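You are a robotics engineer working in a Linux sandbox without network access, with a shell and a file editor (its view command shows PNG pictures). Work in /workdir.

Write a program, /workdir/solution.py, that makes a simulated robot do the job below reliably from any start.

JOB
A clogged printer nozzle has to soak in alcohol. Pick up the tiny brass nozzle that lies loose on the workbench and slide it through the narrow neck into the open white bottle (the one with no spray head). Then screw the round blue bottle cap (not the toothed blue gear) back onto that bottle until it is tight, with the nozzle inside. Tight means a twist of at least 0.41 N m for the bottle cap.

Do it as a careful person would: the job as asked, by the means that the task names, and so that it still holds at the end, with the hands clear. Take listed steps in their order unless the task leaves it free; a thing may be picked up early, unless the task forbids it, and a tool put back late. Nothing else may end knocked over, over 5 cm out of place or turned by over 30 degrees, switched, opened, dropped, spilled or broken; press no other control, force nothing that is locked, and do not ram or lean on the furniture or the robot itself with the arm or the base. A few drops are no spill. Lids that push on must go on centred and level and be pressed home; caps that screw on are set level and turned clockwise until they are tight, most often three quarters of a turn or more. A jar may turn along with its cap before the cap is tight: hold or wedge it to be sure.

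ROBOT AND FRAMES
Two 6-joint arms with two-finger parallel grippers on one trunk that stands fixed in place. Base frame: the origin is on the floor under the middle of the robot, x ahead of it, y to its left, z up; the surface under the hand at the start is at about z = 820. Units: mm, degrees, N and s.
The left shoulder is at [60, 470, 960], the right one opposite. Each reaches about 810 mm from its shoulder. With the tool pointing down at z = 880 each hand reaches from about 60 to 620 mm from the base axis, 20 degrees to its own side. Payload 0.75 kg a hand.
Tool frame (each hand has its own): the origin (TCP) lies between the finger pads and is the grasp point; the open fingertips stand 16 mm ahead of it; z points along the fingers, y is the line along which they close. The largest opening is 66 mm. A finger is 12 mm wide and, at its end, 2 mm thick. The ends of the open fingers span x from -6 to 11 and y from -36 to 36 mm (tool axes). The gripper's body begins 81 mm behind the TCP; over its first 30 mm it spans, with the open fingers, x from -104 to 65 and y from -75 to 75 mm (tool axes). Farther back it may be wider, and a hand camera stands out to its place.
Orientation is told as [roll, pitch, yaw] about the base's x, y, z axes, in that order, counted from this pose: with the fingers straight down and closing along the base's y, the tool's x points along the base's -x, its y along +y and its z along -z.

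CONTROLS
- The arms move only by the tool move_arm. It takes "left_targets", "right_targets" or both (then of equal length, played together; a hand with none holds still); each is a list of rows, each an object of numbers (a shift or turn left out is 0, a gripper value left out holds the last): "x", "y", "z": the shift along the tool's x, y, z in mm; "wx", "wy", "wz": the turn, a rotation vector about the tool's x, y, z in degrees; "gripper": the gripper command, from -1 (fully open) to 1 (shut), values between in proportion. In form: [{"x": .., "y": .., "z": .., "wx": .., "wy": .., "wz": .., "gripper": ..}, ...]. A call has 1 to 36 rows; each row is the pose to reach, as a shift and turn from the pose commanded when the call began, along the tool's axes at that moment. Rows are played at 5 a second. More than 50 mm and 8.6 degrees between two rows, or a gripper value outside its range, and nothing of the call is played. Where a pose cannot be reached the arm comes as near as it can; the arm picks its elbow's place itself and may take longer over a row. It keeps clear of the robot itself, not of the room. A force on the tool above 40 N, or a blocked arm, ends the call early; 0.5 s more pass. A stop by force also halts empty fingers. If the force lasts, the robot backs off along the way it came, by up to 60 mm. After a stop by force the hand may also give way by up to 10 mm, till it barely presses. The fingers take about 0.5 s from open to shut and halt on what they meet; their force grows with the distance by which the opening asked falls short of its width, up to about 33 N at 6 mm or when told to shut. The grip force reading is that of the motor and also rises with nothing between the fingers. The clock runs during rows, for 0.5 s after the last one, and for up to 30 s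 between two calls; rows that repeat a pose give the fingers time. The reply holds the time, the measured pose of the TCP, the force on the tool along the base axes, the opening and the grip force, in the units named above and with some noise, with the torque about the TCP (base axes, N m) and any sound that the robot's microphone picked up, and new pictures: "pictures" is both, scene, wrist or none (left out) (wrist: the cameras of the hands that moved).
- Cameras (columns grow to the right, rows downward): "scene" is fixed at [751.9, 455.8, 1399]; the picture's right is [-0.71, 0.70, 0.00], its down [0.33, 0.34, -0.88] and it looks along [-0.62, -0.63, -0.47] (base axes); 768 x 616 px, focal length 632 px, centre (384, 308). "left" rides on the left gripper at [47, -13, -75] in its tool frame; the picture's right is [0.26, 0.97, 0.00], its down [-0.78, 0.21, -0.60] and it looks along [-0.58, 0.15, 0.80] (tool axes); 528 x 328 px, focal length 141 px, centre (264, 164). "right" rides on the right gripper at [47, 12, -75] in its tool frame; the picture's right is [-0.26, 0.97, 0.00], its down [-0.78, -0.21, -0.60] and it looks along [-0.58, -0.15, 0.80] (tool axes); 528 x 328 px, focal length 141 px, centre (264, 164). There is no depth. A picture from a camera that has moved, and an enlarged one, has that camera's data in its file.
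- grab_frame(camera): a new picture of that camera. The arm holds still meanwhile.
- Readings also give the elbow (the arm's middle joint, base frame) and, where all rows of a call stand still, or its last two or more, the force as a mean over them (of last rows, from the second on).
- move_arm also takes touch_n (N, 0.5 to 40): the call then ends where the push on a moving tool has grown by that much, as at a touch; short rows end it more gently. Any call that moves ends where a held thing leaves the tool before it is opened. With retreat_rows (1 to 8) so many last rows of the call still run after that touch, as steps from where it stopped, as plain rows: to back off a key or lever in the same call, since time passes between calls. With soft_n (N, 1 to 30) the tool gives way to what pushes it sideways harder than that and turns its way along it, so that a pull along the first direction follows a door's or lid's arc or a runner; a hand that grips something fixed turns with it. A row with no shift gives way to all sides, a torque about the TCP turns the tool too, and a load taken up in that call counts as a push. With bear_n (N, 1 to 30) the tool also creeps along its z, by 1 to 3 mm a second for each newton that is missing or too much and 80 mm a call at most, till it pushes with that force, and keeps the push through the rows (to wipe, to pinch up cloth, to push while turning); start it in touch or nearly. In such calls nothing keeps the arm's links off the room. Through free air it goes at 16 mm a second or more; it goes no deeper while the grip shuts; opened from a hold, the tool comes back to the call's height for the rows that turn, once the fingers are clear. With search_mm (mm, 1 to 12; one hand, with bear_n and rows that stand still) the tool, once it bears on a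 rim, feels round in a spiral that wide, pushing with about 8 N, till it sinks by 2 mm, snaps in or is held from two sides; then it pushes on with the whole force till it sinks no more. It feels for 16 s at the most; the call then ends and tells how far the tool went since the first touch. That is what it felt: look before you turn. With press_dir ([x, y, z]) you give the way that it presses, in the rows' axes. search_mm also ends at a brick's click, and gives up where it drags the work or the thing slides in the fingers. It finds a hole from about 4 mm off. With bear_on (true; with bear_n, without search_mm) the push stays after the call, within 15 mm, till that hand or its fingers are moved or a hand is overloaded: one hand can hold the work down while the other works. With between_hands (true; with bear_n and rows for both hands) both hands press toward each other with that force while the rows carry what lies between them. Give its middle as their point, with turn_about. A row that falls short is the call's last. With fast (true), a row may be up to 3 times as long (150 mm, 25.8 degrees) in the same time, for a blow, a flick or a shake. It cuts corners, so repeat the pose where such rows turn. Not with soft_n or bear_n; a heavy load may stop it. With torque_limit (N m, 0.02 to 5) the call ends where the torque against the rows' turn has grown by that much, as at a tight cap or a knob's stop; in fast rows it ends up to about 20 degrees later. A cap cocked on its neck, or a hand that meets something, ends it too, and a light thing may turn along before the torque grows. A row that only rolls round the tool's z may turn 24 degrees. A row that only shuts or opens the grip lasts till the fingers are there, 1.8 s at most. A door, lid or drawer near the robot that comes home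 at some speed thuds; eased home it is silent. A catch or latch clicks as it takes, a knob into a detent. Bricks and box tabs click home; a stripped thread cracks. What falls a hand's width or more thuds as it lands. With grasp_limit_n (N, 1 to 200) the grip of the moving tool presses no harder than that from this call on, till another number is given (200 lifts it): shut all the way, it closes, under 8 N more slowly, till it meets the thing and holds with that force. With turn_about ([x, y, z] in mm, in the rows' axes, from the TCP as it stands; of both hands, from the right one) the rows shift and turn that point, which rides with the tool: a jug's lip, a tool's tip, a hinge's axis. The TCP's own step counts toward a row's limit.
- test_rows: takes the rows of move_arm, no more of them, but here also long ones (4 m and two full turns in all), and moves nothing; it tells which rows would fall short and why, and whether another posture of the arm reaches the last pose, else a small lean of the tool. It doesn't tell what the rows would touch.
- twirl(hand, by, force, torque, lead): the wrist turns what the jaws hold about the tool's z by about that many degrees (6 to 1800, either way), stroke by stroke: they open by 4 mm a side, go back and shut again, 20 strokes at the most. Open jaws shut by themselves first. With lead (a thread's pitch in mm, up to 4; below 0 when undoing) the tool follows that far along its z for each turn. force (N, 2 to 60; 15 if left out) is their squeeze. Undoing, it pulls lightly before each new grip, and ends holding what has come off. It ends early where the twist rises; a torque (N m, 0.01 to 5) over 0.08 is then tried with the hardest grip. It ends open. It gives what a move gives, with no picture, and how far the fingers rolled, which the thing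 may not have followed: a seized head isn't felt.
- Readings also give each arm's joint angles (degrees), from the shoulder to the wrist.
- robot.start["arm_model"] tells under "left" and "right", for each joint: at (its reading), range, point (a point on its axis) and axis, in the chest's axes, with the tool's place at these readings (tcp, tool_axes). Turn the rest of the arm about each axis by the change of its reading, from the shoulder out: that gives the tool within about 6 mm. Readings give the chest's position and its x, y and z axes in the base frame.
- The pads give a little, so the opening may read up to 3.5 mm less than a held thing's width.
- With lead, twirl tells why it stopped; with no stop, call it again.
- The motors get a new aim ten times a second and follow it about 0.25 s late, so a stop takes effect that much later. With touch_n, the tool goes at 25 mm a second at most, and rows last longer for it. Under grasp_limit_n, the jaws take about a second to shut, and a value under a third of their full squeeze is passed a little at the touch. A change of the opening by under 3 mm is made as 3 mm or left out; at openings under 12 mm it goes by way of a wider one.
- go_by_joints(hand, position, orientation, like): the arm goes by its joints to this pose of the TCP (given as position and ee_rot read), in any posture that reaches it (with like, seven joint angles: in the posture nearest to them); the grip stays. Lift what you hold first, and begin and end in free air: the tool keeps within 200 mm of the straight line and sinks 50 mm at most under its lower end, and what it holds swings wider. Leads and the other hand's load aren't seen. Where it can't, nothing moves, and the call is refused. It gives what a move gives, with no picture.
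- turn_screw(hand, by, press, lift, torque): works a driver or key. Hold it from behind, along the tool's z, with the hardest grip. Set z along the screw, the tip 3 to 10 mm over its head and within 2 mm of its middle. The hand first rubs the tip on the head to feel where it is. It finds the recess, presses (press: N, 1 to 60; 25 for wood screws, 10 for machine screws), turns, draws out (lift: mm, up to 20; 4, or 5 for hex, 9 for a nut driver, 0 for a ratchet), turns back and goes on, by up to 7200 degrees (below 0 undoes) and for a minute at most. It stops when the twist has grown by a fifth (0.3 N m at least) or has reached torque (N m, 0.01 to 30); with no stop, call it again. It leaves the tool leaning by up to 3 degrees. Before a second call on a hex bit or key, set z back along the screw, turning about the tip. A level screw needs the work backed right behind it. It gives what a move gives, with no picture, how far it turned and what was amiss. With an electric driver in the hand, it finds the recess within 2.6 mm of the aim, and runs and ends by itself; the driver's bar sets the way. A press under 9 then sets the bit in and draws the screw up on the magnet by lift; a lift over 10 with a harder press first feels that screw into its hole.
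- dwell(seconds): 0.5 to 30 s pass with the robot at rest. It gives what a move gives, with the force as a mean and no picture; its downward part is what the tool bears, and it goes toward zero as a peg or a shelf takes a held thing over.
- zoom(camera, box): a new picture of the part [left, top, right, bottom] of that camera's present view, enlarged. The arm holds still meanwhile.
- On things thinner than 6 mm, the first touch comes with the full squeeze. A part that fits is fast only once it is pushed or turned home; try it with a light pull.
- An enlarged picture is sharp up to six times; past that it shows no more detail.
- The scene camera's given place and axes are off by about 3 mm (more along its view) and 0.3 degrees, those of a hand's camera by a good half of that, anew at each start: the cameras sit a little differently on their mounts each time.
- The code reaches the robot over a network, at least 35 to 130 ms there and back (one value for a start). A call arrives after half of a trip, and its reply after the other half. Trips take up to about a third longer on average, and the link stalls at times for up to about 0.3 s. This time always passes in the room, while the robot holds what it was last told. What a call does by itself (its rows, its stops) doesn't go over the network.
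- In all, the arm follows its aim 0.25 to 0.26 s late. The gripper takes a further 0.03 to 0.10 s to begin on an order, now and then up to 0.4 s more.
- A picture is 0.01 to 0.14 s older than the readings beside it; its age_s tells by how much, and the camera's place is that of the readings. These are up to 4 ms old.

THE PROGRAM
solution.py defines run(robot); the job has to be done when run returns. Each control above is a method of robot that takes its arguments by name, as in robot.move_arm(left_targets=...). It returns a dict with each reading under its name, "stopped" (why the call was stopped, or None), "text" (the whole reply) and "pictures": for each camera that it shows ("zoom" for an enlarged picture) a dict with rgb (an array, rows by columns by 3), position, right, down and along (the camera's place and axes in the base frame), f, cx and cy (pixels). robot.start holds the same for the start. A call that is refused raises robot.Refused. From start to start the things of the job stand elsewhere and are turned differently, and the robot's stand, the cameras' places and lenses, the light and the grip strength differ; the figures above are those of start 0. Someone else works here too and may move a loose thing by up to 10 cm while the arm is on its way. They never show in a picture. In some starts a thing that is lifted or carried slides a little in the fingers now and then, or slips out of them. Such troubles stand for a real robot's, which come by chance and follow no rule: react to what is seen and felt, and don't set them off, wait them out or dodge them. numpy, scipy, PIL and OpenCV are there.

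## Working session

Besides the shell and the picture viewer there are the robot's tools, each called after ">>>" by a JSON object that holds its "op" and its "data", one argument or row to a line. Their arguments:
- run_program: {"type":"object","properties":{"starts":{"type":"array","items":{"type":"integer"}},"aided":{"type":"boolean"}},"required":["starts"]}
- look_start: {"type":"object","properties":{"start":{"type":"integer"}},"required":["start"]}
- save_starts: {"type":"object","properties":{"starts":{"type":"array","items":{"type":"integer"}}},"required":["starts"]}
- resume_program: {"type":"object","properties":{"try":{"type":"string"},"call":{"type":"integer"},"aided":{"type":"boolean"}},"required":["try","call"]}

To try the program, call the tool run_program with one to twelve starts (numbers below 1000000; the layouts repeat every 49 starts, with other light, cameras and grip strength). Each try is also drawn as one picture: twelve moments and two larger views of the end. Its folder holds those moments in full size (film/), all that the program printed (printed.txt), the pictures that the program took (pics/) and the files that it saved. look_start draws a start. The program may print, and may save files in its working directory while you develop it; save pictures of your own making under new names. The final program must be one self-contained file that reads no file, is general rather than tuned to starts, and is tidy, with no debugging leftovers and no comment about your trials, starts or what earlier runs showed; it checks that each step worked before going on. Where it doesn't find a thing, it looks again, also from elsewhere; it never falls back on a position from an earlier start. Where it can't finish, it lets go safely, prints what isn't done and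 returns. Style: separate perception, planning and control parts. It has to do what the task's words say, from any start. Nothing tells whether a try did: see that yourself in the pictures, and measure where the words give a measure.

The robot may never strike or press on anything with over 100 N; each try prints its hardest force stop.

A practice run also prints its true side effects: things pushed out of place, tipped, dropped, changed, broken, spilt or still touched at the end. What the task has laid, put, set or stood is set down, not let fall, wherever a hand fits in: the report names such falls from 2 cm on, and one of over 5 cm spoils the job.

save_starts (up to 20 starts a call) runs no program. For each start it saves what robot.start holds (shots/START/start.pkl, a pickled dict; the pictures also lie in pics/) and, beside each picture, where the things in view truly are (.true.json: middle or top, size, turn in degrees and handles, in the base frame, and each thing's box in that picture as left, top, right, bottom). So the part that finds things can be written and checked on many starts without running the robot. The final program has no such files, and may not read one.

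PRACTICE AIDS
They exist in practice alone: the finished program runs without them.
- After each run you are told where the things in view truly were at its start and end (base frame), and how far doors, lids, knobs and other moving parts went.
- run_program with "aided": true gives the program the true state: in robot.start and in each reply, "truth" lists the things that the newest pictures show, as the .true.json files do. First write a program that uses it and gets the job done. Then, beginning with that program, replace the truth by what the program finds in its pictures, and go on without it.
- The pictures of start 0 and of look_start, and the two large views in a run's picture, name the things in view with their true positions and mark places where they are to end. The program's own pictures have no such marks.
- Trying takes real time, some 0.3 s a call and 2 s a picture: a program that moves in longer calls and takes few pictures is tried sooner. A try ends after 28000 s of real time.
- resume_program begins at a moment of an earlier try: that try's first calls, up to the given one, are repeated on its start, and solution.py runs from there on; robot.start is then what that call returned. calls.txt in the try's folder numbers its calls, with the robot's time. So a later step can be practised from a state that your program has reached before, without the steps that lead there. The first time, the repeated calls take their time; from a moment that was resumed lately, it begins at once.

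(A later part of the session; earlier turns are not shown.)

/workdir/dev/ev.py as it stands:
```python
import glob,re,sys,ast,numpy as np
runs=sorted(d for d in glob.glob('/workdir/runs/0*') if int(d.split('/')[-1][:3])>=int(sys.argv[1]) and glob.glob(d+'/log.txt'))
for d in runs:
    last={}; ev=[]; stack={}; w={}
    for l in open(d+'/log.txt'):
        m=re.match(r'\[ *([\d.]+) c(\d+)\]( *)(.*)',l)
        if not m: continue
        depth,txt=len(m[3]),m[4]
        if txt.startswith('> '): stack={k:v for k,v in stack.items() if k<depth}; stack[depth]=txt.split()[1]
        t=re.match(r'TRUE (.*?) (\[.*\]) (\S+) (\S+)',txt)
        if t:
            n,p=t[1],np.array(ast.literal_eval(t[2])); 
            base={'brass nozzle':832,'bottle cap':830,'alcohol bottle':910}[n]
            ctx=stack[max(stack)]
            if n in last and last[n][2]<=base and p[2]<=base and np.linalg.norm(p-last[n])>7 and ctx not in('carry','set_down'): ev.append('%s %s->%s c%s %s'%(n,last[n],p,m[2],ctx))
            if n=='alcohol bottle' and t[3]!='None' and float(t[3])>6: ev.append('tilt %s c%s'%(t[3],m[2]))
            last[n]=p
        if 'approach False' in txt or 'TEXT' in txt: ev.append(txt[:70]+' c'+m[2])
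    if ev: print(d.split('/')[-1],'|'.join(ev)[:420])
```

>>> {"op": "run_program", "data": {
  "starts": [49,50,51,52,53,54,55,56,57,58],
  "aided": true
}}

```text
start 49: the program ran to its end; ended at 314 s after 237 calls; force stops 0; side effects: none; picture: runs/027_start49/film.png
truly, at the start (base frame, mm): brass nozzle middle [375.0, 156.0, 830.0], turned 105.0 degrees; alcohol bottle middle [284.0, 102.0, 909.0], turned -74.0 degrees; lamp head middle [544.0, -560.0, 977.0], turned to -0.0 degrees (shut 0.0, open 60.0); spray bottle trigger middle [593.0, 100.0, 1000.0], turned to -0.0 degrees (shut 0.0, open 20.0); test cube middle [319.0, 270.0, 830.0], turned -90.0 degrees; lamp neck middle [549.0, -680.0, 986.0], turned to -0.1 degrees (shut 0.0, open 50.0); alcohol spray bottle middle [600.0, 70.0, 932.0], turned -76.0 degrees; bottle cap middle [360.0, -70.0, 828.0], turned -90.0 degrees
truly, at the end (base frame, mm): alcohol bottle middle [279.0, 99.0, 909.0], turned -70.0 degrees; bottle cap middle [279.0, 99.0, 994.0], turned 169.0 degrees; test cube middle [319.0, 270.0, 830.0], turned -90.0 degrees; lamp head middle [544.0, -560.0, 977.0], turned to -0.0 degrees (shut 0.0, open 60.0); sanding block middle [560.0, 295.0, 835.0], turned 22.0 degrees; printed panel middle [575.0, 425.0, 830.0], turned -97.0 degrees; caliper slider middle [539.0, 531.0, 830.0], slid to -0.0 (shut 0.0, open 130.0); spray bottle trigger middle [593.0, 100.0, 1000.0], turned to -0.0 degrees (shut 0.0, open 20.0); lamp neck middle [549.0, -680.0, 986.0], turned to -0.1 degrees (shut 0.0, open 50.0); lamp plug middle [658.0, -325.0, 867.0], turned -90.0 degrees; digital caliper middle [604.0, 524.0, 823.0], turned 0.0 degrees; filament curl middle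 [530.0, 610.0, 827.0], turned 150.0 degrees; printer plug middle [658.0, -210.0, 867.0], turned -90.0 degrees
truly, parts that move: lamp head turns from 0 (shut) to 60 (open) degrees: -0 at the start, -0 to -0 on the way, -0 at the end; spray bottle trigger turns from 0 (shut) to 20 (open) degrees: -0 at the start, -0 to -0 on the way, -0 at the end; lamp neck turns from 0 (shut) to 50 (open) degrees: -0.1 at the start, -0.1 to -0.1 on the way, -0.1 at the end; caliper slider slides from 0 (shut) to 130 (open) mm: -0 at the start, -0 to -0 on the way, -0 at the end
The nozzle is in the bottle, and the cap is on tight.

start 50: the program ran to its end; ended at 269 s after 208 calls; force stops 0; side effects: none; picture: runs/027_start50/film.png
truly, at the start (base frame, mm): brass nozzle middle [326.0, 66.0, 830.0], turned -168.0 degrees; alcohol bottle middle [447.0, 88.0, 909.0], turned 137.0 degrees; bottle cap middle [410.0, -270.0, 828.0], turned -90.0 degrees; spray bottle trigger middle [643.0, -100.0, 1000.0], turned to -0.0 degrees (shut 0.0, open 20.0)
truly, at the end (base frame, mm): alcohol bottle middle [448.0, 84.0, 909.0], turned 136.0 degrees; bottle cap middle [448.0, 84.0, 994.0], turned -155.0 degrees; test cube middle [430.0, 183.0, 830.0], turned -90.0 degrees; printer plug middle [708.0, -410.0, 867.0], turned -90.0 degrees
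truly, parts that move: spray bottle trigger turns from 0 (shut) to 20 (open) degrees: -0 at the start, -0 to -0 on the way, -0 at the end; caliper slider slides from 0 (shut) to 130 (open) mm: -0 at the start, -0 to -0 on the way, -0 at the end
The nozzle is in the bottle, and the cap is on tight.

start 51: the program ran to its end; ended at 247 s after 181 calls; force stops 0; side effects: none; picture: runs/027_start51/film.png
truly, at the start (base frame, mm): brass nozzle middle [447.0, 340.0, 830.0], turned 85.0 degrees; alcohol bottle middle [304.0, 39.0, 909.0], turned 53.0 degrees; lamp head middle [544.0, -610.0, 977.0], turned to -0.0 degrees (shut 0.0, open 60.0); spray bottle trigger middle [593.0, 50.0, 1000.0], turned to -0.0 degrees (shut 0.0, open 20.0); test cube middle [380.0, 341.0, 830.0], turned -90.0 degrees; lamp neck middle [549.0, -730.0, 986.0], turned to -0.1 degrees (shut 0.0, open 50.0); sanding block middle [560.0, 245.0, 835.0], turned 22.0 degrees; alcohol spray bottle middle [600.0, 20.0, 932.0], turned -76.0 degrees
truly, at the end (base frame, mm): alcohol bottle middle [301.0, 36.0, 909.0], turned 53.0 degrees; test cube middle [380.0, 341.0, 830.0], turned -90.0 degrees; lamp head middle [544.0, -610.0, 977.0], turned to -0.0 degrees (shut 0.0, open 60.0); bottle cap middle [301.0, 36.0, 994.0], turned -174.0 degrees; caliper slider middle [539.0, 481.0, 830.0], slid to -0.0 (shut 0.0, open 130.0); printed panel middle [575.0, 375.0, 830.0], turned -97.0 degrees; sanding block middle [560.0, 245.0, 835.0], turned 22.0 degrees; lamp plug middle [658.0, -375.0, 867.0], turned -90.0 degrees; filament curl middle [530.0, 560.0, 827.0], turned 150.0 degrees; digital caliper middle [604.0, 474.0, 823.0], turned 0.0 degrees; printer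 plug middle [658.0, -260.0, 867.0], turned -90.0 degrees; lamp neck middle [549.0, -730.0, 986.0], turned to -0.1 degrees (shut 0.0, open 50.0); spray bottle trigger middle [593.0, 50.0, 1000.0], turned to -0.0 degrees (shut 0.0, open 20.0); filament curl middle [645.0, 300.0, 827.0], turned -90.0 degrees
truly, parts that move: lamp head turns from 0 (shut) to 60 (open) degrees: -0 at the start, -0 to -0 on the way, -0 at the end; spray bottle trigger turns from 0 (shut) to 20 (open) degrees: -0 at the start, -0 to -0 on the way, -0 at the end; lamp neck turns from 0 (shut) to 50 (open) degrees: -0.1 at the start, -0.1 to -0.1 on the way, -0.1 at the end; caliper slider slides from 0 (shut) to 130 (open) mm: -0 at the start, -0 to -0 on the way, -0 at the end
The nozzle is in the bottle, and the cap is on tight.

start 52: the program ran to its end; ended at 339 s after 261 calls; force stops 0; side effects: none; picture: runs/027_start52/film.png
truly, at the start (base frame, mm): brass nozzle middle [363.0, 63.0, 830.0], turned 66.0 degrees; alcohol bottle middle [433.0, 96.0, 909.0], turned 101.0 degrees; bottle cap middle [410.0, -170.0, 828.0], turned -90.0 degrees; test cube middle [430.0, 283.0, 830.0], turned -90.0 degrees; spray bottle trigger middle [643.0, 0.0, 1000.0], turned to -0.0 degrees (shut 0.0, open 20.0)
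truly, at the end (base frame, mm): alcohol bottle middle [427.0, 98.0, 909.0], turned 102.0 degrees; bottle cap middle [427.0, 98.0, 994.0], turned -168.0 degrees; lamp head middle [594.0, -660.0, 977.0], turned to -0.0 degrees (shut 0.0, open 60.0); lamp plug middle [708.0, -425.0, 867.0], turned -90.0 degrees
truly, parts that move: spray bottle trigger turns from 0 (shut) to 20 (open) degrees: -0 at the start, -0 to -0 on the way, -0 at the end; lamp head turns from 0 (shut) to 60 (open) degrees: -0 at the start, -0 to -0 on the way, -0 at the end; caliper slider slides from 0 (shut) to 130 (open) mm: -0 at the start, -0 to -0 on the way, -0 at the end
The nozzle is in the bottle, and the cap is on tight.

start 53: the program ran to its end; ended at 247 s after 192 calls; force stops 0; side effects: none; picture: runs/027_start53/film.png
truly, at the start (base frame, mm): brass nozzle middle [262.0, 100.0, 830.0], turned 170.0 degrees; alcohol bottle middle [383.0, 53.0, 909.0], turned -125.0 degrees; bottle cap middle [360.0, -120.0, 828.0], turned -90.0 degrees; test cube middle [338.0, 220.0, 830.0], turned -90.0 degrees; spray bottle trigger middle [593.0, 50.0, 1000.0], turned to -0.0 degrees (shut 0.0, open 20.0)
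truly, at the end (base frame, mm): alcohol bottle middle [382.0, 54.0, 909.0], turned -128.0 degrees; test cube middle [338.0, 220.0, 830.0], turned -90.0 degrees; lamp head middle [544.0, -610.0, 977.0], turned to -0.0 degrees (shut 0.0, open 60.0); bottle cap middle [382.0, 54.0, 994.0], turned -175.0 degrees; caliper slider middle [539.0, 481.0, 830.0], slid to -0.0 (shut 0.0, open 130.0); printed panel middle [575.0, 375.0, 830.0], turned -97.0 degrees; sanding block middle [560.0, 245.0, 835.0], turned 22.0 degrees; lamp plug middle [658.0, -375.0, 867.0], turned -90.0 degrees; digital caliper middle [604.0, 473.0, 823.0], turned 0.0 degrees; printer plug middle [658.0, -260.0, 867.0], turned -90.0 degrees; lamp neck middle [549.0, -730.0, 986.0], turned to -0.1 degrees (shut 0.0, open 50.0); spray bottle trigger middle [593.0, 50.0, 1000.0], turned to -0.0 degrees (shut 0.0, open 20.0)
truly, parts that move: spray bottle trigger turns from 0 (shut) to 20 (open) degrees: -0 at the start, -0 to -0 on the way, -0 at the end; lamp head turns from 0 (shut) to 60 (open) degrees: -0 at the start, -0 to -0 on the way, -0 at the end; lamp neck turns from 0 (shut) to 50 (open) degrees: -0.1 at the start, -0.1 to -0.1 on the way, -0.1 at the end; caliper slider slides from 0 (shut) to 130 (open) mm: -0 at the start, -0 to -0 on the way, -0 at the end
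The nozzle is in the bottle, and the cap is on tight.

start 54: the program ran to its end; ended at 297 s after 213 calls; force stops 0; side effects: none; picture: runs/027_start54/film.png
truly, at the start (base frame, mm): brass nozzle middle [466.0, 373.0, 830.0], turned -59.0 degrees; alcohol bottle middle [391.0, 45.0, 909.0], turned 139.0 degrees; lamp head middle [544.0, -610.0, 977.0], turned to -0.0 degrees (shut 0.0, open 60.0); spray bottle trigger middle [593.0, 50.0, 1000.0], turned to -0.0 degrees (shut 0.0, open 20.0); lamp neck middle [549.0, -730.0, 986.0], turned to -0.1 degrees (shut 0.0, open 50.0); test cube middle [380.0, 360.0, 830.0], turned -90.0 degrees; sanding block middle [560.0, 245.0, 835.0], turned 22.0 degrees; alcohol spray bottle middle [600.0, 20.0, 932.0], turned -76.0 degrees
truly, at the end (base frame, mm): alcohol bottle middle [394.0, 45.0, 909.0], turned 139.0 degrees; test cube middle [380.0, 360.0, 830.0], turned -90.0 degrees; lamp head middle [544.0, -610.0, 977.0], turned to -0.0 degrees (shut 0.0, open 60.0); bottle cap middle [394.0, 45.0, 994.0], turned 103.0 degrees; caliper slider middle [539.0, 481.0, 830.0], slid to -0.0 (shut 0.0, open 130.0); printed panel middle [575.0, 375.0, 830.0], turned -97.0 degrees; sanding block middle [560.0, 245.0, 835.0], turned 22.0 degrees; digital caliper middle [604.0, 474.0, 823.0], turned 0.0 degrees; lamp plug middle [658.0, -375.0, 867.0], turned -90.0 degrees; printer plug middle [658.0, -260.0, 867.0], turned -90.0 degrees; lamp neck middle [549.0, -730.0, 986.0], turned to -0.1 degrees (shut 0.0, open 50.0); spray bottle trigger middle [593.0, 50.0, 1000.0], turned to -0.0 degrees (shut 0.0, open 20.0); filament curl middle [645.0, 300.0, 827.0], turned -90.0 degrees
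truly, parts that move: lamp head turns from 0 (shut) to 60 (open) degrees: -0 at the start, -0 to -0 on the way, -0 at the end; spray bottle trigger turns from 0 (shut) to 20 (open) degrees: -0 at the start, -0 to -0 on the way, -0 at the end; lamp neck turns from 0 (shut) to 50 (open) degrees: -0.1 at the start, -0.1 to -0.1 on the way, -0.1 at the end; caliper slider slides from 0 (shut) to 130 (open) mm: -0 at the start, -0 to -0 on the way, -0 at the end
The nozzle is in the bottle, and the cap is on tight.

start 55: the program ran to its end; ended at 261 s after 211 calls; force stops 0; side effects: none; picture: runs/027_start55/film.png
truly, at the start (base frame, mm): brass nozzle middle [384.0, 169.0, 830.0], turned 12.0 degrees; alcohol bottle middle [444.0, -29.0, 909.0], turned -34.0 degrees; lamp head middle [544.0, -660.0, 977.0], turned to -0.0 degrees (shut 0.0, open 60.0); filament curl middle [530.0, 510.0, 827.0], turned 150.0 degrees; caliper slider middle [539.0, 431.0, 830.0], slid to -0.0 (shut 0.0, open 130.0); test cube middle [380.0, 241.0, 830.0], turned -90.0 degrees; digital caliper middle [604.0, 424.0, 823.0], turned 0.0 degrees; printed panel middle [575.0, 325.0, 830.0], turned -97.0 degrees; bottle cap middle [360.0, -170.0, 828.0], turned -90.0 degrees
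truly, at the end (base frame, mm): alcohol bottle middle [440.0, -30.0, 909.0], turned -38.0 degrees; test cube middle [380.0, 241.0, 830.0], turned -90.0 degrees; caliper slider middle [539.0, 431.0, 830.0], slid to -0.0 (shut 0.0, open 130.0); lamp head middle [544.0, -660.0, 977.0], turned to -0.0 degrees (shut 0.0, open 60.0); filament curl middle [530.0, 510.0, 827.0], turned 150.0 degrees; printed panel middle [575.0, 325.0, 830.0], turned -97.0 degrees; bottle cap middle [440.0, -30.0, 994.0], turned 155.0 degrees; digital caliper middle [604.0, 424.0, 823.0], turned 0.0 degrees; lamp plug middle [658.0, -425.0, 867.0], turned -90.0 degrees; printer plug middle [658.0, -310.0, 867.0], turned -90.0 degrees; sanding block middle [560.0, 195.0, 835.0], turned 22.0 degrees; dryer plug middle [658.0, -195.0, 867.0], turned -90.0 degrees
truly, parts that move: lamp head turns from 0 (shut) to 60 (open) degrees: -0 at the start, -0 to -0 on the way, -0 at the end; caliper slider slides from 0 (shut) to 130 (open) mm: -0 at the start, -0 to -0 on the way, -0 at the end; spray bottle trigger turns from 0 (shut) to 20 (open) degrees: -0 at the start, -0 to -0 on the way, -0 at the end
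The nozzle is in the bottle, and the cap is on tight.

start 56: the program ran to its end; ended at 395 s after 297 calls; force stops 0; side effects: none; picture: runs/027_start56/film.png
truly, at the start (base frame, mm): brass nozzle middle [334.0, 111.0, 830.0], turned 165.0 degrees; alcohol bottle middle [399.0, 69.0, 909.0], turned 164.0 degrees; lamp head middle [594.0, -610.0, 977.0], turned to -0.0 degrees (shut 0.0, open 60.0); test cube middle [430.0, 297.0, 830.0], turned -90.0 degrees; spray bottle trigger middle [643.0, 50.0, 1000.0], turned to -0.0 degrees (shut 0.0, open 20.0); lamp neck middle [599.0, -730.0, 986.0], turned to -0.1 degrees (shut 0.0, open 50.0)
truly, at the end (base frame, mm): alcohol bottle middle [395.0, 72.0, 909.0], turned 166.0 degrees; test cube middle [430.0, 297.0, 830.0], turned -90.0 degrees; bottle cap middle [395.0, 72.0, 994.0], turned -75.0 degrees; lamp head middle [594.0, -610.0, 977.0], turned to -0.0 degrees (shut 0.0, open 60.0); sanding block middle [610.0, 245.0, 835.0], turned 22.0 degrees; lamp plug middle [708.0, -375.0, 867.0], turned -90.0 degrees
truly, parts that move: lamp head turns from 0 (shut) to 60 (open) degrees: -0 at the start, -0 to -0 on the way, -0 at the end; spray bottle trigger turns from 0 (shut) to 20 (open) degrees: -0 at the start, -0 to -0 on the way, -0 at the end; lamp neck turns from 0 (shut) to 50 (open) degrees: -0.1 at the start, -0.1 to -0.1 on the way, -0.1 at the end; caliper slider slides from 0 (shut) to 130 (open) mm: -0 at the start, -0 to -0 on the way, -0 at the end
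The nozzle is in the bottle, and the cap is on tight.

start 57: the program ran to its end; ended at 365 s after 269 calls; force stops 0; side effects: none; picture: runs/027_start57/film.png
truly, at the start (base frame, mm): brass nozzle middle [491.0, 161.0, 830.0], turned -16.0 degrees; alcohol bottle middle [455.0, 98.0, 909.0], turned 169.0 degrees; lamp head middle [544.0, -560.0, 977.0], turned to -0.0 degrees (shut 0.0, open 60.0); lamp neck middle [549.0, -680.0, 986.0], turned to -0.1 degrees (shut 0.0, open 50.0); spray bottle trigger middle [593.0, 100.0, 1000.0], turned to -0.0 degrees (shut 0.0, open 20.0); bottle cap middle [360.0, -70.0, 828.0], turned -90.0 degrees; test cube middle [473.0, 270.0, 830.0], turned -90.0 degrees; alcohol spray bottle middle [600.0, 70.0, 932.0], turned -76.0 degrees
truly, at the end (base frame, mm): alcohol bottle middle [457.0, 100.0, 909.0], turned 170.0 degrees; lamp head middle [544.0, -560.0, 977.0], turned to -0.0 degrees (shut 0.0, open 60.0); bottle cap middle [457.0, 100.0, 994.0], turned 129.0 degrees; test cube middle [473.0, 270.0, 830.0], turned -90.0 degrees; sanding block middle [560.0, 295.0, 835.0], turned 22.0 degrees; printed panel middle [575.0, 425.0, 830.0], turned -97.0 degrees; lamp neck middle [549.0, -680.0, 986.0], turned to -0.1 degrees (shut 0.0, open 50.0); caliper slider middle [539.0, 531.0, 830.0], slid to -0.0 (shut 0.0, open 130.0); spray bottle trigger middle [593.0, 100.0, 1000.0], turned to -0.0 degrees (shut 0.0, open 20.0); lamp plug middle [658.0, -325.0, 867.0], turned -90.0 degrees; digital caliper middle [604.0, 524.0, 823.0], turned 0.0 degrees; filament curl middle [530.0, 610.0, 827.0], turned 150.0 degrees; sponge middle [585.0, 185.0, 836.0]; printer plug middle [658.0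, -210.0, 867.0], turned -90.0 degrees
truly, parts that move: lamp head turns from 0 (shut) to 60 (open) degrees: -0 at the start, -0 to -0 on the way, -0 at the end; lamp neck turns from 0 (shut) to 50 (open) degrees: -0.1 at the start, -0.1 to -0.1 on the way, -0.1 at the end; spray bottle trigger turns from 0 (shut) to 20 (open) degrees: -0 at the start, -0 to -0 on the way, -0 at the end; caliper slider slides from 0 (shut) to 130 (open) mm: -0 at the start, -0 to -0 on the way, -0 at the end
The nozzle is in the bottle, and the cap is on tight.

start 58: the program ran to its end; ended at 430 s after 384 calls; force stops 0; side effects: none; picture: runs/027_start58/film.png
truly, at the start (base frame, mm): brass nozzle middle [371.0, 217.0, 830.0], turned -161.0 degrees; alcohol bottle middle [304.0, -16.0, 909.0], turned -143.0 degrees; spray bottle trigger middle [593.0, -50.0, 1000.0], turned to -0.0 degrees (shut 0.0, open 20.0); bottle cap middle [360.0, -220.0, 828.0], turned -90.0 degrees; test cube middle [380.0, 262.0, 830.0], turned -90.0 degrees; alcohol spray bottle middle [600.0, -80.0, 932.0], turned -76.0 degrees
truly, at the end (base frame, mm): alcohol bottle middle [304.0, -16.0, 909.0], turned -143.0 degrees; test cube middle [380.0, 262.0, 830.0], turned -90.0 degrees; caliper slider middle [539.0, 381.0, 830.0], slid to -0.0 (shut 0.0, open 130.0); filament curl middle [530.0, 460.0, 827.0], turned 150.0 degrees; bottle cap middle [304.0, -16.0, 994.0], turned -179.0 degrees; printed panel middle [575.0, 275.0, 830.0], turned -97.0 degrees; digital caliper middle [604.0, 373.0, 823.0], turned 0.0 degrees; printer plug middle [658.0, -360.0, 867.0], turned -90.0 degrees; lamp plug middle [658.0, -475.0, 867.0], turned -90.0 degrees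; lamp head middle [544.0, -710.0, 977.0], turned to -0.0 degrees (shut 0.0, open 60.0); dryer plug middle [658.0, -245.0, 867.0], turned -90.0 degrees; paint brush middle [600.0, 530.0, 828.0], turned -14.0 degrees; sanding block middle [560.0, 145.0, 835.0], turned 22.0 degrees; spray bottle trigger middle [593.0, -50.0, 1000.0], turned to -0.0 degrees (shut 0.0, open 20.0)
truly, parts that move: spray bottle trigger turns from 0 (shut) to 20 (open) degrees: -0 at the start, -0 to -0 on the way, -0 at the end; lamp head turns from 0 (shut) to 60 (open) degrees: -0 at the start, -0 to -0 on the way, -0 at the end; caliper slider slides from 0 (shut) to 130 (open) mm: -0 at the start, -0 to -0 on the way, -0 at the end
Setback: the cap did not go onto the neck.
The nozzle is in the bottle, and the cap is on tight.
```

```bash
cd /workdir/dev && python st.py 27 | tail -30; python ev.py 27 | tail -30; grep -n "> seat\|!! seat\|> tighten" ../runs/027_start58/log.txt
```

```text
027_start56 turned 260.0 [0.1, 0.07, 0.08, 0.63] run 0.08 [] regrips 0 slid 3
027_start57 turned 260.0 [0.07, 0.08, 0.07, 0.66] run 0.08 [] regrips 1 slid 0
027_start58 turned 265.0 [0.08, 0.03, 0.4, 0.65] run 0.08 [] regrips 0 slid 0
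('fit_bottle', 'hand', '', 'carry') 86 none 3 q [0.63 0.71 0.77] ['27_55#38', '27_56#54', '27_56#58']
('fit_bottle', 'hand', '', 'find_cap') 1 none 0 q [0.88 0.88 0.88] 
('fit_bottle', 'hand', '', 'grip') 27 none 0 q [0.64 0.69 0.76] []
('fit_bottle', 'hand', '', 'seat') 174 none 0 q [0.81 0.88 0.91] []
('fit_bottle', 'hand', '', 'set_down') 17 none 0 q [0.52 0.69 0.75] []
('fit_bottle', 'hand', '', 'slide_into_bottle') 33 none 0 q [0.68 0.79 0.86] []
('fit_bottle', 'hand', '', 'take') 73 none 1 q [0.71 0.75 0.84] ['27_52#48']
('fit_bottle', 'hand', 'capped', 'carry') 70 none 1 q [0.66 0.75 0.83] ['27_55#64']
('fit_bottle', 'hand', 'capped', 'check_seat') 10 none 0 q [0.76 0.78 0.82] []
('fit_bottle', 'hand', 'capped', 'grip') 1 none 0 q [0.86 0.86 0.86] []
('fit_bottle', 'hand', 'capped', 'grip_on_neck') 18 none 0 q [0.65 0.67 0.75] []
('fit_bottle', 'hand', 'capped', 'set_down') 11 none 0 q [0.73 0.77 0.82] []
('fit_bottle', 'scene', '', 'confirm_bottle') 44 none 0 q [0.72 0.87 0.89] []
('fit_bottle', 'scene', '', 'find_bottle') 24 none 0 q [0.86 0.88 0.9 ] 
('fit_cap', 'hand', '', 'approach') 10 none 0 q [0.79 0.82 0.95] []
('fit_cap', 'hand', '', 'find_cap') 1 none 0 q [0.76 0.76 0.76] 
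('fit_cap', 'hand', '', 'pick') 54 none 0 q [0.77 0.82 0.94] []
('fit_cap', 'scene', '', 'find_cap') 12 none 3 q [0.71 0.73 0.77] 
('fit_held_cap', 'hand', '', 'pick') 10 none 0 q [0.9  0.95 0.97] []
('fit_held_cap', 'hand', '', 'seat') 174 none 0 q [0.7  0.79 0.86] []
('fit_held_nozzle', 'hand', '', 'pick') 10 none 0 q [0.61 0.62 0.76] []
('fit_held_nozzle', 'hand', '', 'slide_into_bottle') 20 none 1 q [0.38 0.52 0.7 ] ['27_52#32']
('fit_nozzle', 'hand', '', 'approach') 10 none 0 q [0.45 0.54 0.75] []
('fit_nozzle', 'hand', '', 'pick') 60 none 0 q [0.34 0.67 0.84] []
('fit_nozzle', 'hand', '', 'put_nozzle_in') 1 none 1 q  ['27_57#31']
('fit_nozzle', 'scene', '', 'find_nozzle') 10 none 0 q [0.63 0.7  0.85] 
('fit_nozzle', 'scene', '', 'put_nozzle_in') 5 none 5 q  ['27_52#33', '27_55#17', '27_55#18', '27_56#34']
148:[138.8 c124]    > seat
488:[258.9 c256]      !! seat the cap did not go onto the neck
533:[309.0 c293]    > seat
655:[358.4 c343]    > tighten
```

```bash
cd /workdir/dev && awk '/> seat/{f=1} f{print} /> tighten/{exit}' ../runs/027_start58/log.txt | grep "CAP-NECK\|TRUE\|seat\|PRINT" | cut -c1-130 | head -150
```

```text
[138.8 c124]    > seat
[138.8 c124]      = plan_seating (-0.69, R[z[  0.    0.  -57.3] x[49.5 28.8  0. ]])
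[146.8 c128]         TRUE alcohol bottle [299.0, -51.0, 911.0] 1 -143.0
[146.8 c128]         TRUE bottle cap [291.0, -59.0, 1045.0] 4 82.0
[146.8 c128]        CAP-NECK [-6.2 -8.9 35.9] tilt [2.7 0.5]
[149.6 c130]         TRUE alcohol bottle [299.0, -51.0, 912.0] 1 -143.0
[149.6 c130]         TRUE bottle cap [297.0, -52.0, 1027.0] 2 81.0
[149.6 c130]        CAP-NECK [-0.5 -1.  17.8] tilt [-0.  -1.2]
[151.4 c132]         TRUE bottle cap [299.0, -50.0, 1017.0] 3 82.0
[151.4 c132]        CAP-NECK [1.3 0.5 7.3] tilt [ 0.6 -0.2]
[152.9 c134]         TRUE bottle cap [299.0, -51.0, 1010.0] 3 81.0
[152.9 c134]        CAP-NECK [ 1.5 -0.2  0.1] tilt [ 0.2 -0.3]
[154.5 c136]         TRUE bottle cap [298.0, -51.0, 1014.0] 3 82.0
[154.5 c136]        CAP-NECK [-0.1 -0.5  3.6] tilt [-0.4 -0.8]
[157.3 c138]         TRUE bottle cap [299.0, -51.0, 1009.0] 2 82.0
[157.3 c138]        CAP-NECK [ 1.4 -0.5 -1.3] tilt [ 0.3 -1.1]
[159.1 c140]         TRUE alcohol bottle [298.0, -51.0, 912.0] 1 -143.0
[159.1 c140]         TRUE bottle cap [298.0, -51.0, 1016.0] 2 82.0
[159.1 c140]        CAP-NECK [0.4 0.1 5.9] tilt [ 0.6 -0.7]
[160.4 c142]         TRUE alcohol bottle [299.0, -51.0, 912.0] 1 -143.0
[160.4 c142]         TRUE bottle cap [298.0, -50.0, 1013.0] 3 82.0
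[160.4 c142]        CAP-NECK [0.4 0.3 2.9] tilt [ 0.4 -0.4]
[162.9 c144]         TRUE bottle cap [300.0, -51.0, 1009.0] 2 82.0
[162.9 c144]        CAP-NECK [ 2.2  0.  -1.2] tilt [ 1.  -1.4]
[164.7 c146]         TRUE bottle cap [299.0, -50.0, 1015.0] 2 82.0
[164.7 c146]        CAP-NECK [1.3 0.6 5.2] tilt [ 1. -1.]
[166.1 c148]         TRUE alcohol bottle [299.0, -51.0, 913.0] 1 -143.0
[166.1 c148]         TRUE bottle cap [297.0, -50.0, 1014.0] 3 82.0
[166.1 c148]        CAP-NECK [-0.7  0.8  3.5] tilt [ 0.4 -0.3]
[167.4 c150]         TRUE bottle cap [298.0, -51.0, 1012.0] 3 82.0
[167.4 c150]        CAP-NECK [-0.  -0.7  1.6] tilt [-0.1 -0.8]
[168.8 c152]         TRUE bottle cap [298.0, -50.0, 1014.0] 3 81.0
[168.8 c152]        CAP-NECK [0.7 0.6 3. ] tilt [ 0.2 -0.2]
[170.2 c154]         TRUE bottle cap [298.0, -50.0, 1012.0] 3 82.0
[170.2 c154]        CAP-NECK [0.6 0.7 1.3] tilt [ 0.2 -0.4]
[171.6 c156]         TRUE bottle cap [297.0, -50.0, 1014.0] 2 82.0
[171.6 c156]        CAP-NECK [-0.9  0.8  3.3] tilt [ 0.2 -0.6]
[172.9 c158]         TRUE bottle cap [299.0, -51.0, 1014.0] 2 81.0
[172.9 c158]        CAP-NECK [ 1.2 -0.3  3.2] tilt [ 0.2 -0.7]
[175.5 c160]         TRUE bottle cap [300.0, -51.0, 1010.0] 2 81.0
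[175.5 c160]        CAP-NECK [ 2.5 -0.8 -0.7] tilt [ 0.6 -1.3]
[177.3 c162]         TRUE bottle cap [299.0, -51.0, 1017.0] 2 82.0
[177.3 c162]        CAP-NECK [ 1.  -0.9  6.7] tilt [ 0.5 -0.9]
[178.9 c164]         TRUE bottle cap [296.0, -50.0, 1016.0] 3 82.0
[178.9 c164]        CAP-NECK [-2.4  0.6  5.3] tilt [ 1.1 -0.2]
[180.5 c166]         TRUE bottle cap [299.0, -52.0, 1013.0] 3 81.0
[180.5 c166]        CAP-NECK [ 1.5 -1.4  2.8] tilt [ 0.1 -0.9]
[181.8 c168]         TRUE bottle cap [297.0, -50.0, 1013.0] 3 82.0
[181.8 c168]        CAP-NECK [-1.1 -0.1  1.9] tilt [-0.1 -0.4]
[183.2 c170]         TRUE bottle cap [299.0, -51.0, 1015.0] 3 81.0
[183.2 c170]        CAP-NECK [ 1.2 -0.4  3. ] tilt [ 0.  -0.4]
[184.6 c172]         TRUE alcohol bottle [299.0, -51.0, 914.0] 1 -143.0
[184.6 c172]         TRUE bottle cap [297.0, -49.0, 1015.0] 3 82.0
[184.6 c172]        CAP-NECK [-0.9  0.8  3.5] tilt [ 0.4 -0.1]
[185.9 c174]         TRUE bottle cap [300.0, -51.0, 1014.0] 3 81.0
[185.9 c174]        CAP-NECK [ 1.9 -0.5  2.1] tilt [ 0.1 -0.7]
[188.5 c176]         TRUE bottle cap [301.0, -51.0, 1010.0] 2 81.0
[188.5 c176]        CAP-NECK [ 3.  -0.6 -1. ] tilt [ 0.7 -1.4]
[190.3 c178]         TRUE bottle cap [300.0, -51.0, 1016.0] 2 81.0
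[190.3 c178]        CAP-NECK [ 2.4 -0.3  4.8] tilt [ 1.  -0.9]
[191.7 c180]         TRUE bottle cap [296.0, -50.0, 1014.0] 3 82.0
[191.7 c180]        CAP-NECK [-1.6  0.1  2.7] tilt [0.7 0. ]
[193.1 c182]         TRUE bottle cap [298.0, -51.0, 1014.0] 3 82.0
[193.1 c182]        CAP-NECK [ 0.4 -0.5  2.5] tilt [ 0.1 -0.6]
[194.4 c184]         TRUE bottle cap [299.0, -50.0, 1017.0] 2 82.0
[194.4 c184]        CAP-NECK [1.4 0.5 4.9] tilt [ 0.3 -0.8]
[195.8 c186]         TRUE bottle cap [298.0, -51.0, 1013.0] 3 82.0
[195.8 c186]        CAP-NECK [ 0.7 -0.4  0.4] tilt [ 0.1 -0.5]
[197.2 c188]         TRUE bottle cap [297.0, -50.0, 1013.0] 3 82.0
[197.2 c188]        CAP-NECK [-0.8  0.1  1. ] tilt [-0.3 -1.1]
[198.5 c190]         TRUE bottle cap [298.0, -51.0, 1017.0] 3 81.0
[198.5 c190]        CAP-NECK [ 0.3 -0.5  4.3] tilt [ 0.1 -0.8]
[201.3 c192]         TRUE alcohol bottle [298.0, -51.0, 914.0] 1 -143.0
[201.3 c192]         TRUE bottle cap [300.0, -52.0, 1011.0] 2 81.0
[201.3 c192]        CAP-NECK [ 2.2 -1.4 -0.9] tilt [ 0.9 -0.8]
[203.1 c194]         TRUE bottle cap [299.0, -51.0, 1019.0] 2 81.0
[203.1 c194]        CAP-NECK [ 1.8 -0.8  6.8] tilt [ 1.1 -0.7]
[204.6 c196]         TRUE alcohol bottle [298.0, -51.0, 915.0] 1 -143.0
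[204.6 c196]         TRUE bottle cap [298.0, -50.0, 1017.0] 3 81.0
[204.6 c196]        CAP-NECK [ 0.3 -0.   5. ] tilt [ 0.4 -0.3]
[207.4 c198]         TRUE bottle cap [300.0, -51.0, 1011.0] 2 81.0
[207.4 c198]        CAP-NECK [ 2.1 -0.3 -1.4] tilt [ 1. -1.]
[209.2 c200]         TRUE alcohol bottle [299.0, -51.0, 915.0] 1 -143.0
[209.2 c200]         TRUE bottle cap [299.0, -50.0, 1019.0] 2 81.0
[209.2 c200]        CAP-NECK [1.1 0.2 6.1] tilt [ 0.7 -0.6]
[210.8 c202]         TRUE bottle cap [297.0, -51.0, 1014.0] 3 81.0
[210.8 c202]        CAP-NECK [-1.  -0.4  0.8] tilt [ 0.1 -0.1]
[212.2 c204]         TRUE bottle cap [298.0, -51.0, 1017.0] 3 81.0
[212.2 c204]        CAP-NECK [ 0.1 -0.4  4.1] tilt [ 0.  -0.8]
[215.0 c206]         TRUE alcohol bottle [298.0, -51.0, 915.0] 1 -143.0
[215.0 c206]         TRUE bottle cap [300.0, -50.0, 1011.0] 2 81.0
[215.0 c206]        CAP-NECK [ 2.6  0.  -1.3] tilt [ 0.7 -1.3]
[216.8 c208]         TRUE bottle cap [300.0, -49.0, 1018.0] 2 81.0
[216.8 c208]        CAP-NECK [2.4 0.9 5.5] tilt [ 0.8 -1.7]
[218.3 c210]         TRUE bottle cap [298.0, -50.0, 1016.0] 3 81.0
[218.3 c210]        CAP-NECK [0.3 0.4 3. ] tilt [ 0.5 -0.4]
[220.9 c212]         TRUE bottle cap [300.0, -51.0, 1011.0] 2 81.0
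[220.9 c212]        CAP-NECK [ 2.8 -0.1 -1.5] tilt [ 1.1 -0.7]
[222.7 c214]         TRUE bottle cap [299.0, -50.0, 1018.0] 2 81.0
[222.7 c214]        CAP-NECK [2.5 0.  5.5] tilt [ 0.7 -0.6]
[224.2 c216]         TRUE alcohol bottle [298.0, -52.0, 915.0] 1 -143.0
[224.2 c216]         TRUE bottle cap [297.0, -51.0, 1015.0] 3 81.0
[224.2 c216]        CAP-NECK [ 0.3 -0.9  2.5] tilt [ 0.2 -0.4]
[225.6 c218]         TRUE bottle cap [296.0, -51.0, 1015.0] 3 81.0
[225.6 c218]        CAP-NECK [-0.6 -0.8  1.9] tilt [-0.5 -0.9]
[227.0 c220]         TRUE bottle cap [297.0, -50.0, 1017.0] 3 81.0
[227.0 c220]        CAP-NECK [0.2 0.5 3.6] tilt [ 0.3 -0.4]
[229.8 c222]         TRUE bottle cap [299.0, -50.0, 1012.0] 2 81.0
[229.8 c222]        CAP-NECK [ 2.2  0.3 -1.4] tilt [ 1.  -0.7]
[231.6 c224]         TRUE bottle cap [299.0, -49.0, 1019.0] 2 81.0
[231.6 c224]        CAP-NECK [2.  1.  6.1] tilt [ 1.1 -0.8]
[233.2 c226]         TRUE bottle cap [298.0, -49.0, 1017.0] 2 81.0
[233.2 c226]        CAP-NECK [0.7 0.8 4.2] tilt [ 0.4 -1. ]
[234.5 c228]         TRUE bottle cap [297.0, -51.0, 1016.0] 3 81.0
[234.5 c228]        CAP-NECK [ 0.  -0.4  2.6] tilt [-0.1 -0.4]
[237.1 c230]         TRUE bottle cap [299.0, -51.0, 1012.0] 2 81.0
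[237.1 c230]        CAP-NECK [ 1.7 -1.3 -1.2] tilt [ 0.6 -0.8]
[238.9 c232]         TRUE bottle cap [298.0, -51.0, 1018.0] 2 81.0
[238.9 c232]        CAP-NECK [ 1.2 -1.1  5.2] tilt [ 0.6 -0.8]
[240.2 c234]         TRUE bottle cap [297.0, -50.0, 1014.0] 3 81.0
[240.2 c234]        CAP-NECK [-0.4 -0.5  1.3] tilt [-0.3 -0.8]
[241.6 c236]         TRUE bottle cap [298.0, -49.0, 1017.0] 3 81.0
[241.6 c236]        CAP-NECK [0.5 0.8 3.5] tilt [ 0.6 -0. ]
[243.0 c238]         TRUE alcohol bottle [298.0, -52.0, 916.0] 1 -143.0
[243.0 c238]         TRUE bottle cap [297.0, -51.0, 1014.0] 3 81.0
[243.0 c238]        CAP-NECK [ 0.1 -1.4  0.8] tilt [-0.4 -0.5]
[244.4 c240]         TRUE bottle cap [296.0, -48.0, 1018.0] 3 81.0
[244.4 c240]        CAP-NECK [-1.   1.5  4.3] tilt [0.5 0.1]
[245.8 c242]         TRUE bottle cap [298.0, -50.0, 1015.0] 3 81.0
[245.8 c242]        CAP-NECK [ 0.9 -0.3  1.6] tilt [-0.3 -1.2]
[247.1 c244]         TRUE bottle cap [296.0, -51.0, 1018.0] 3 81.0
[247.1 c244]        CAP-NECK [-0.7 -1.1  3.8] tilt [ 0.2 -0.1]
[249.9 c246]         TRUE bottle cap [297.0, -51.0, 1012.0] 2 81.0
[249.9 c246]        CAP-NECK [ 0.3 -1.1 -1.2] tilt [ 0.8 -0.7]
[251.7 c248]         TRUE bottle cap [296.0, -51.0, 1019.0] 2 81.0
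[251.7 c248]        CAP-NECK [-0.3 -0.7  5.4] tilt [ 0.7 -0.6]
[253.1 c250]         TRUE bottle cap [297.0, -50.0, 1016.0] 3 81.0
[253.1 c250]        CAP-NECK [ 0.4 -0.6  2.4] tilt [-0.1 -0.8]
[254.5 c252]         TRUE bottle cap [297.0, -49.0, 1016.0] 3 81.0
[254.5 c252]        CAP-NECK [0.1 0.5 2. ] tilt [ 0.  -0.3]
[257.1 c254]         TRUE alcohol bottle [299.0, -51.0, 916.0] 1 -143.0
[257.1 c254]         TRUE bottle cap [299.0, -49.0, 1012.0] 2 81.0
[257.1 c254]        CAP-NECK [ 1.7  0.8 -1.3] tilt [ 0.7 -1.2]
[258.9 c256]         TRUE bottle cap [299.0, -48.0, 1020.0] 2 81.0
[258.9 c256]        CAP-NECK [1.4 1.6 6.9] tilt [ 1.  -0.9]
[258.9 c256]      !! seat the cap did not go onto the neck
[258.9 c256]  PRINT Setback: the cap did not go onto the neck.
[273.8 c265]           TRUE alcohol bottle [298.0, -54.0, 909.0] 0 -143.0
[273.8 c265]           TRUE bottle cap [332.0, -379.0, 1118.0] 10 -111.0
[286.8 c272]         TRUE bottle cap [332.0, -379.0, 1120.0] 10 -111.0
```

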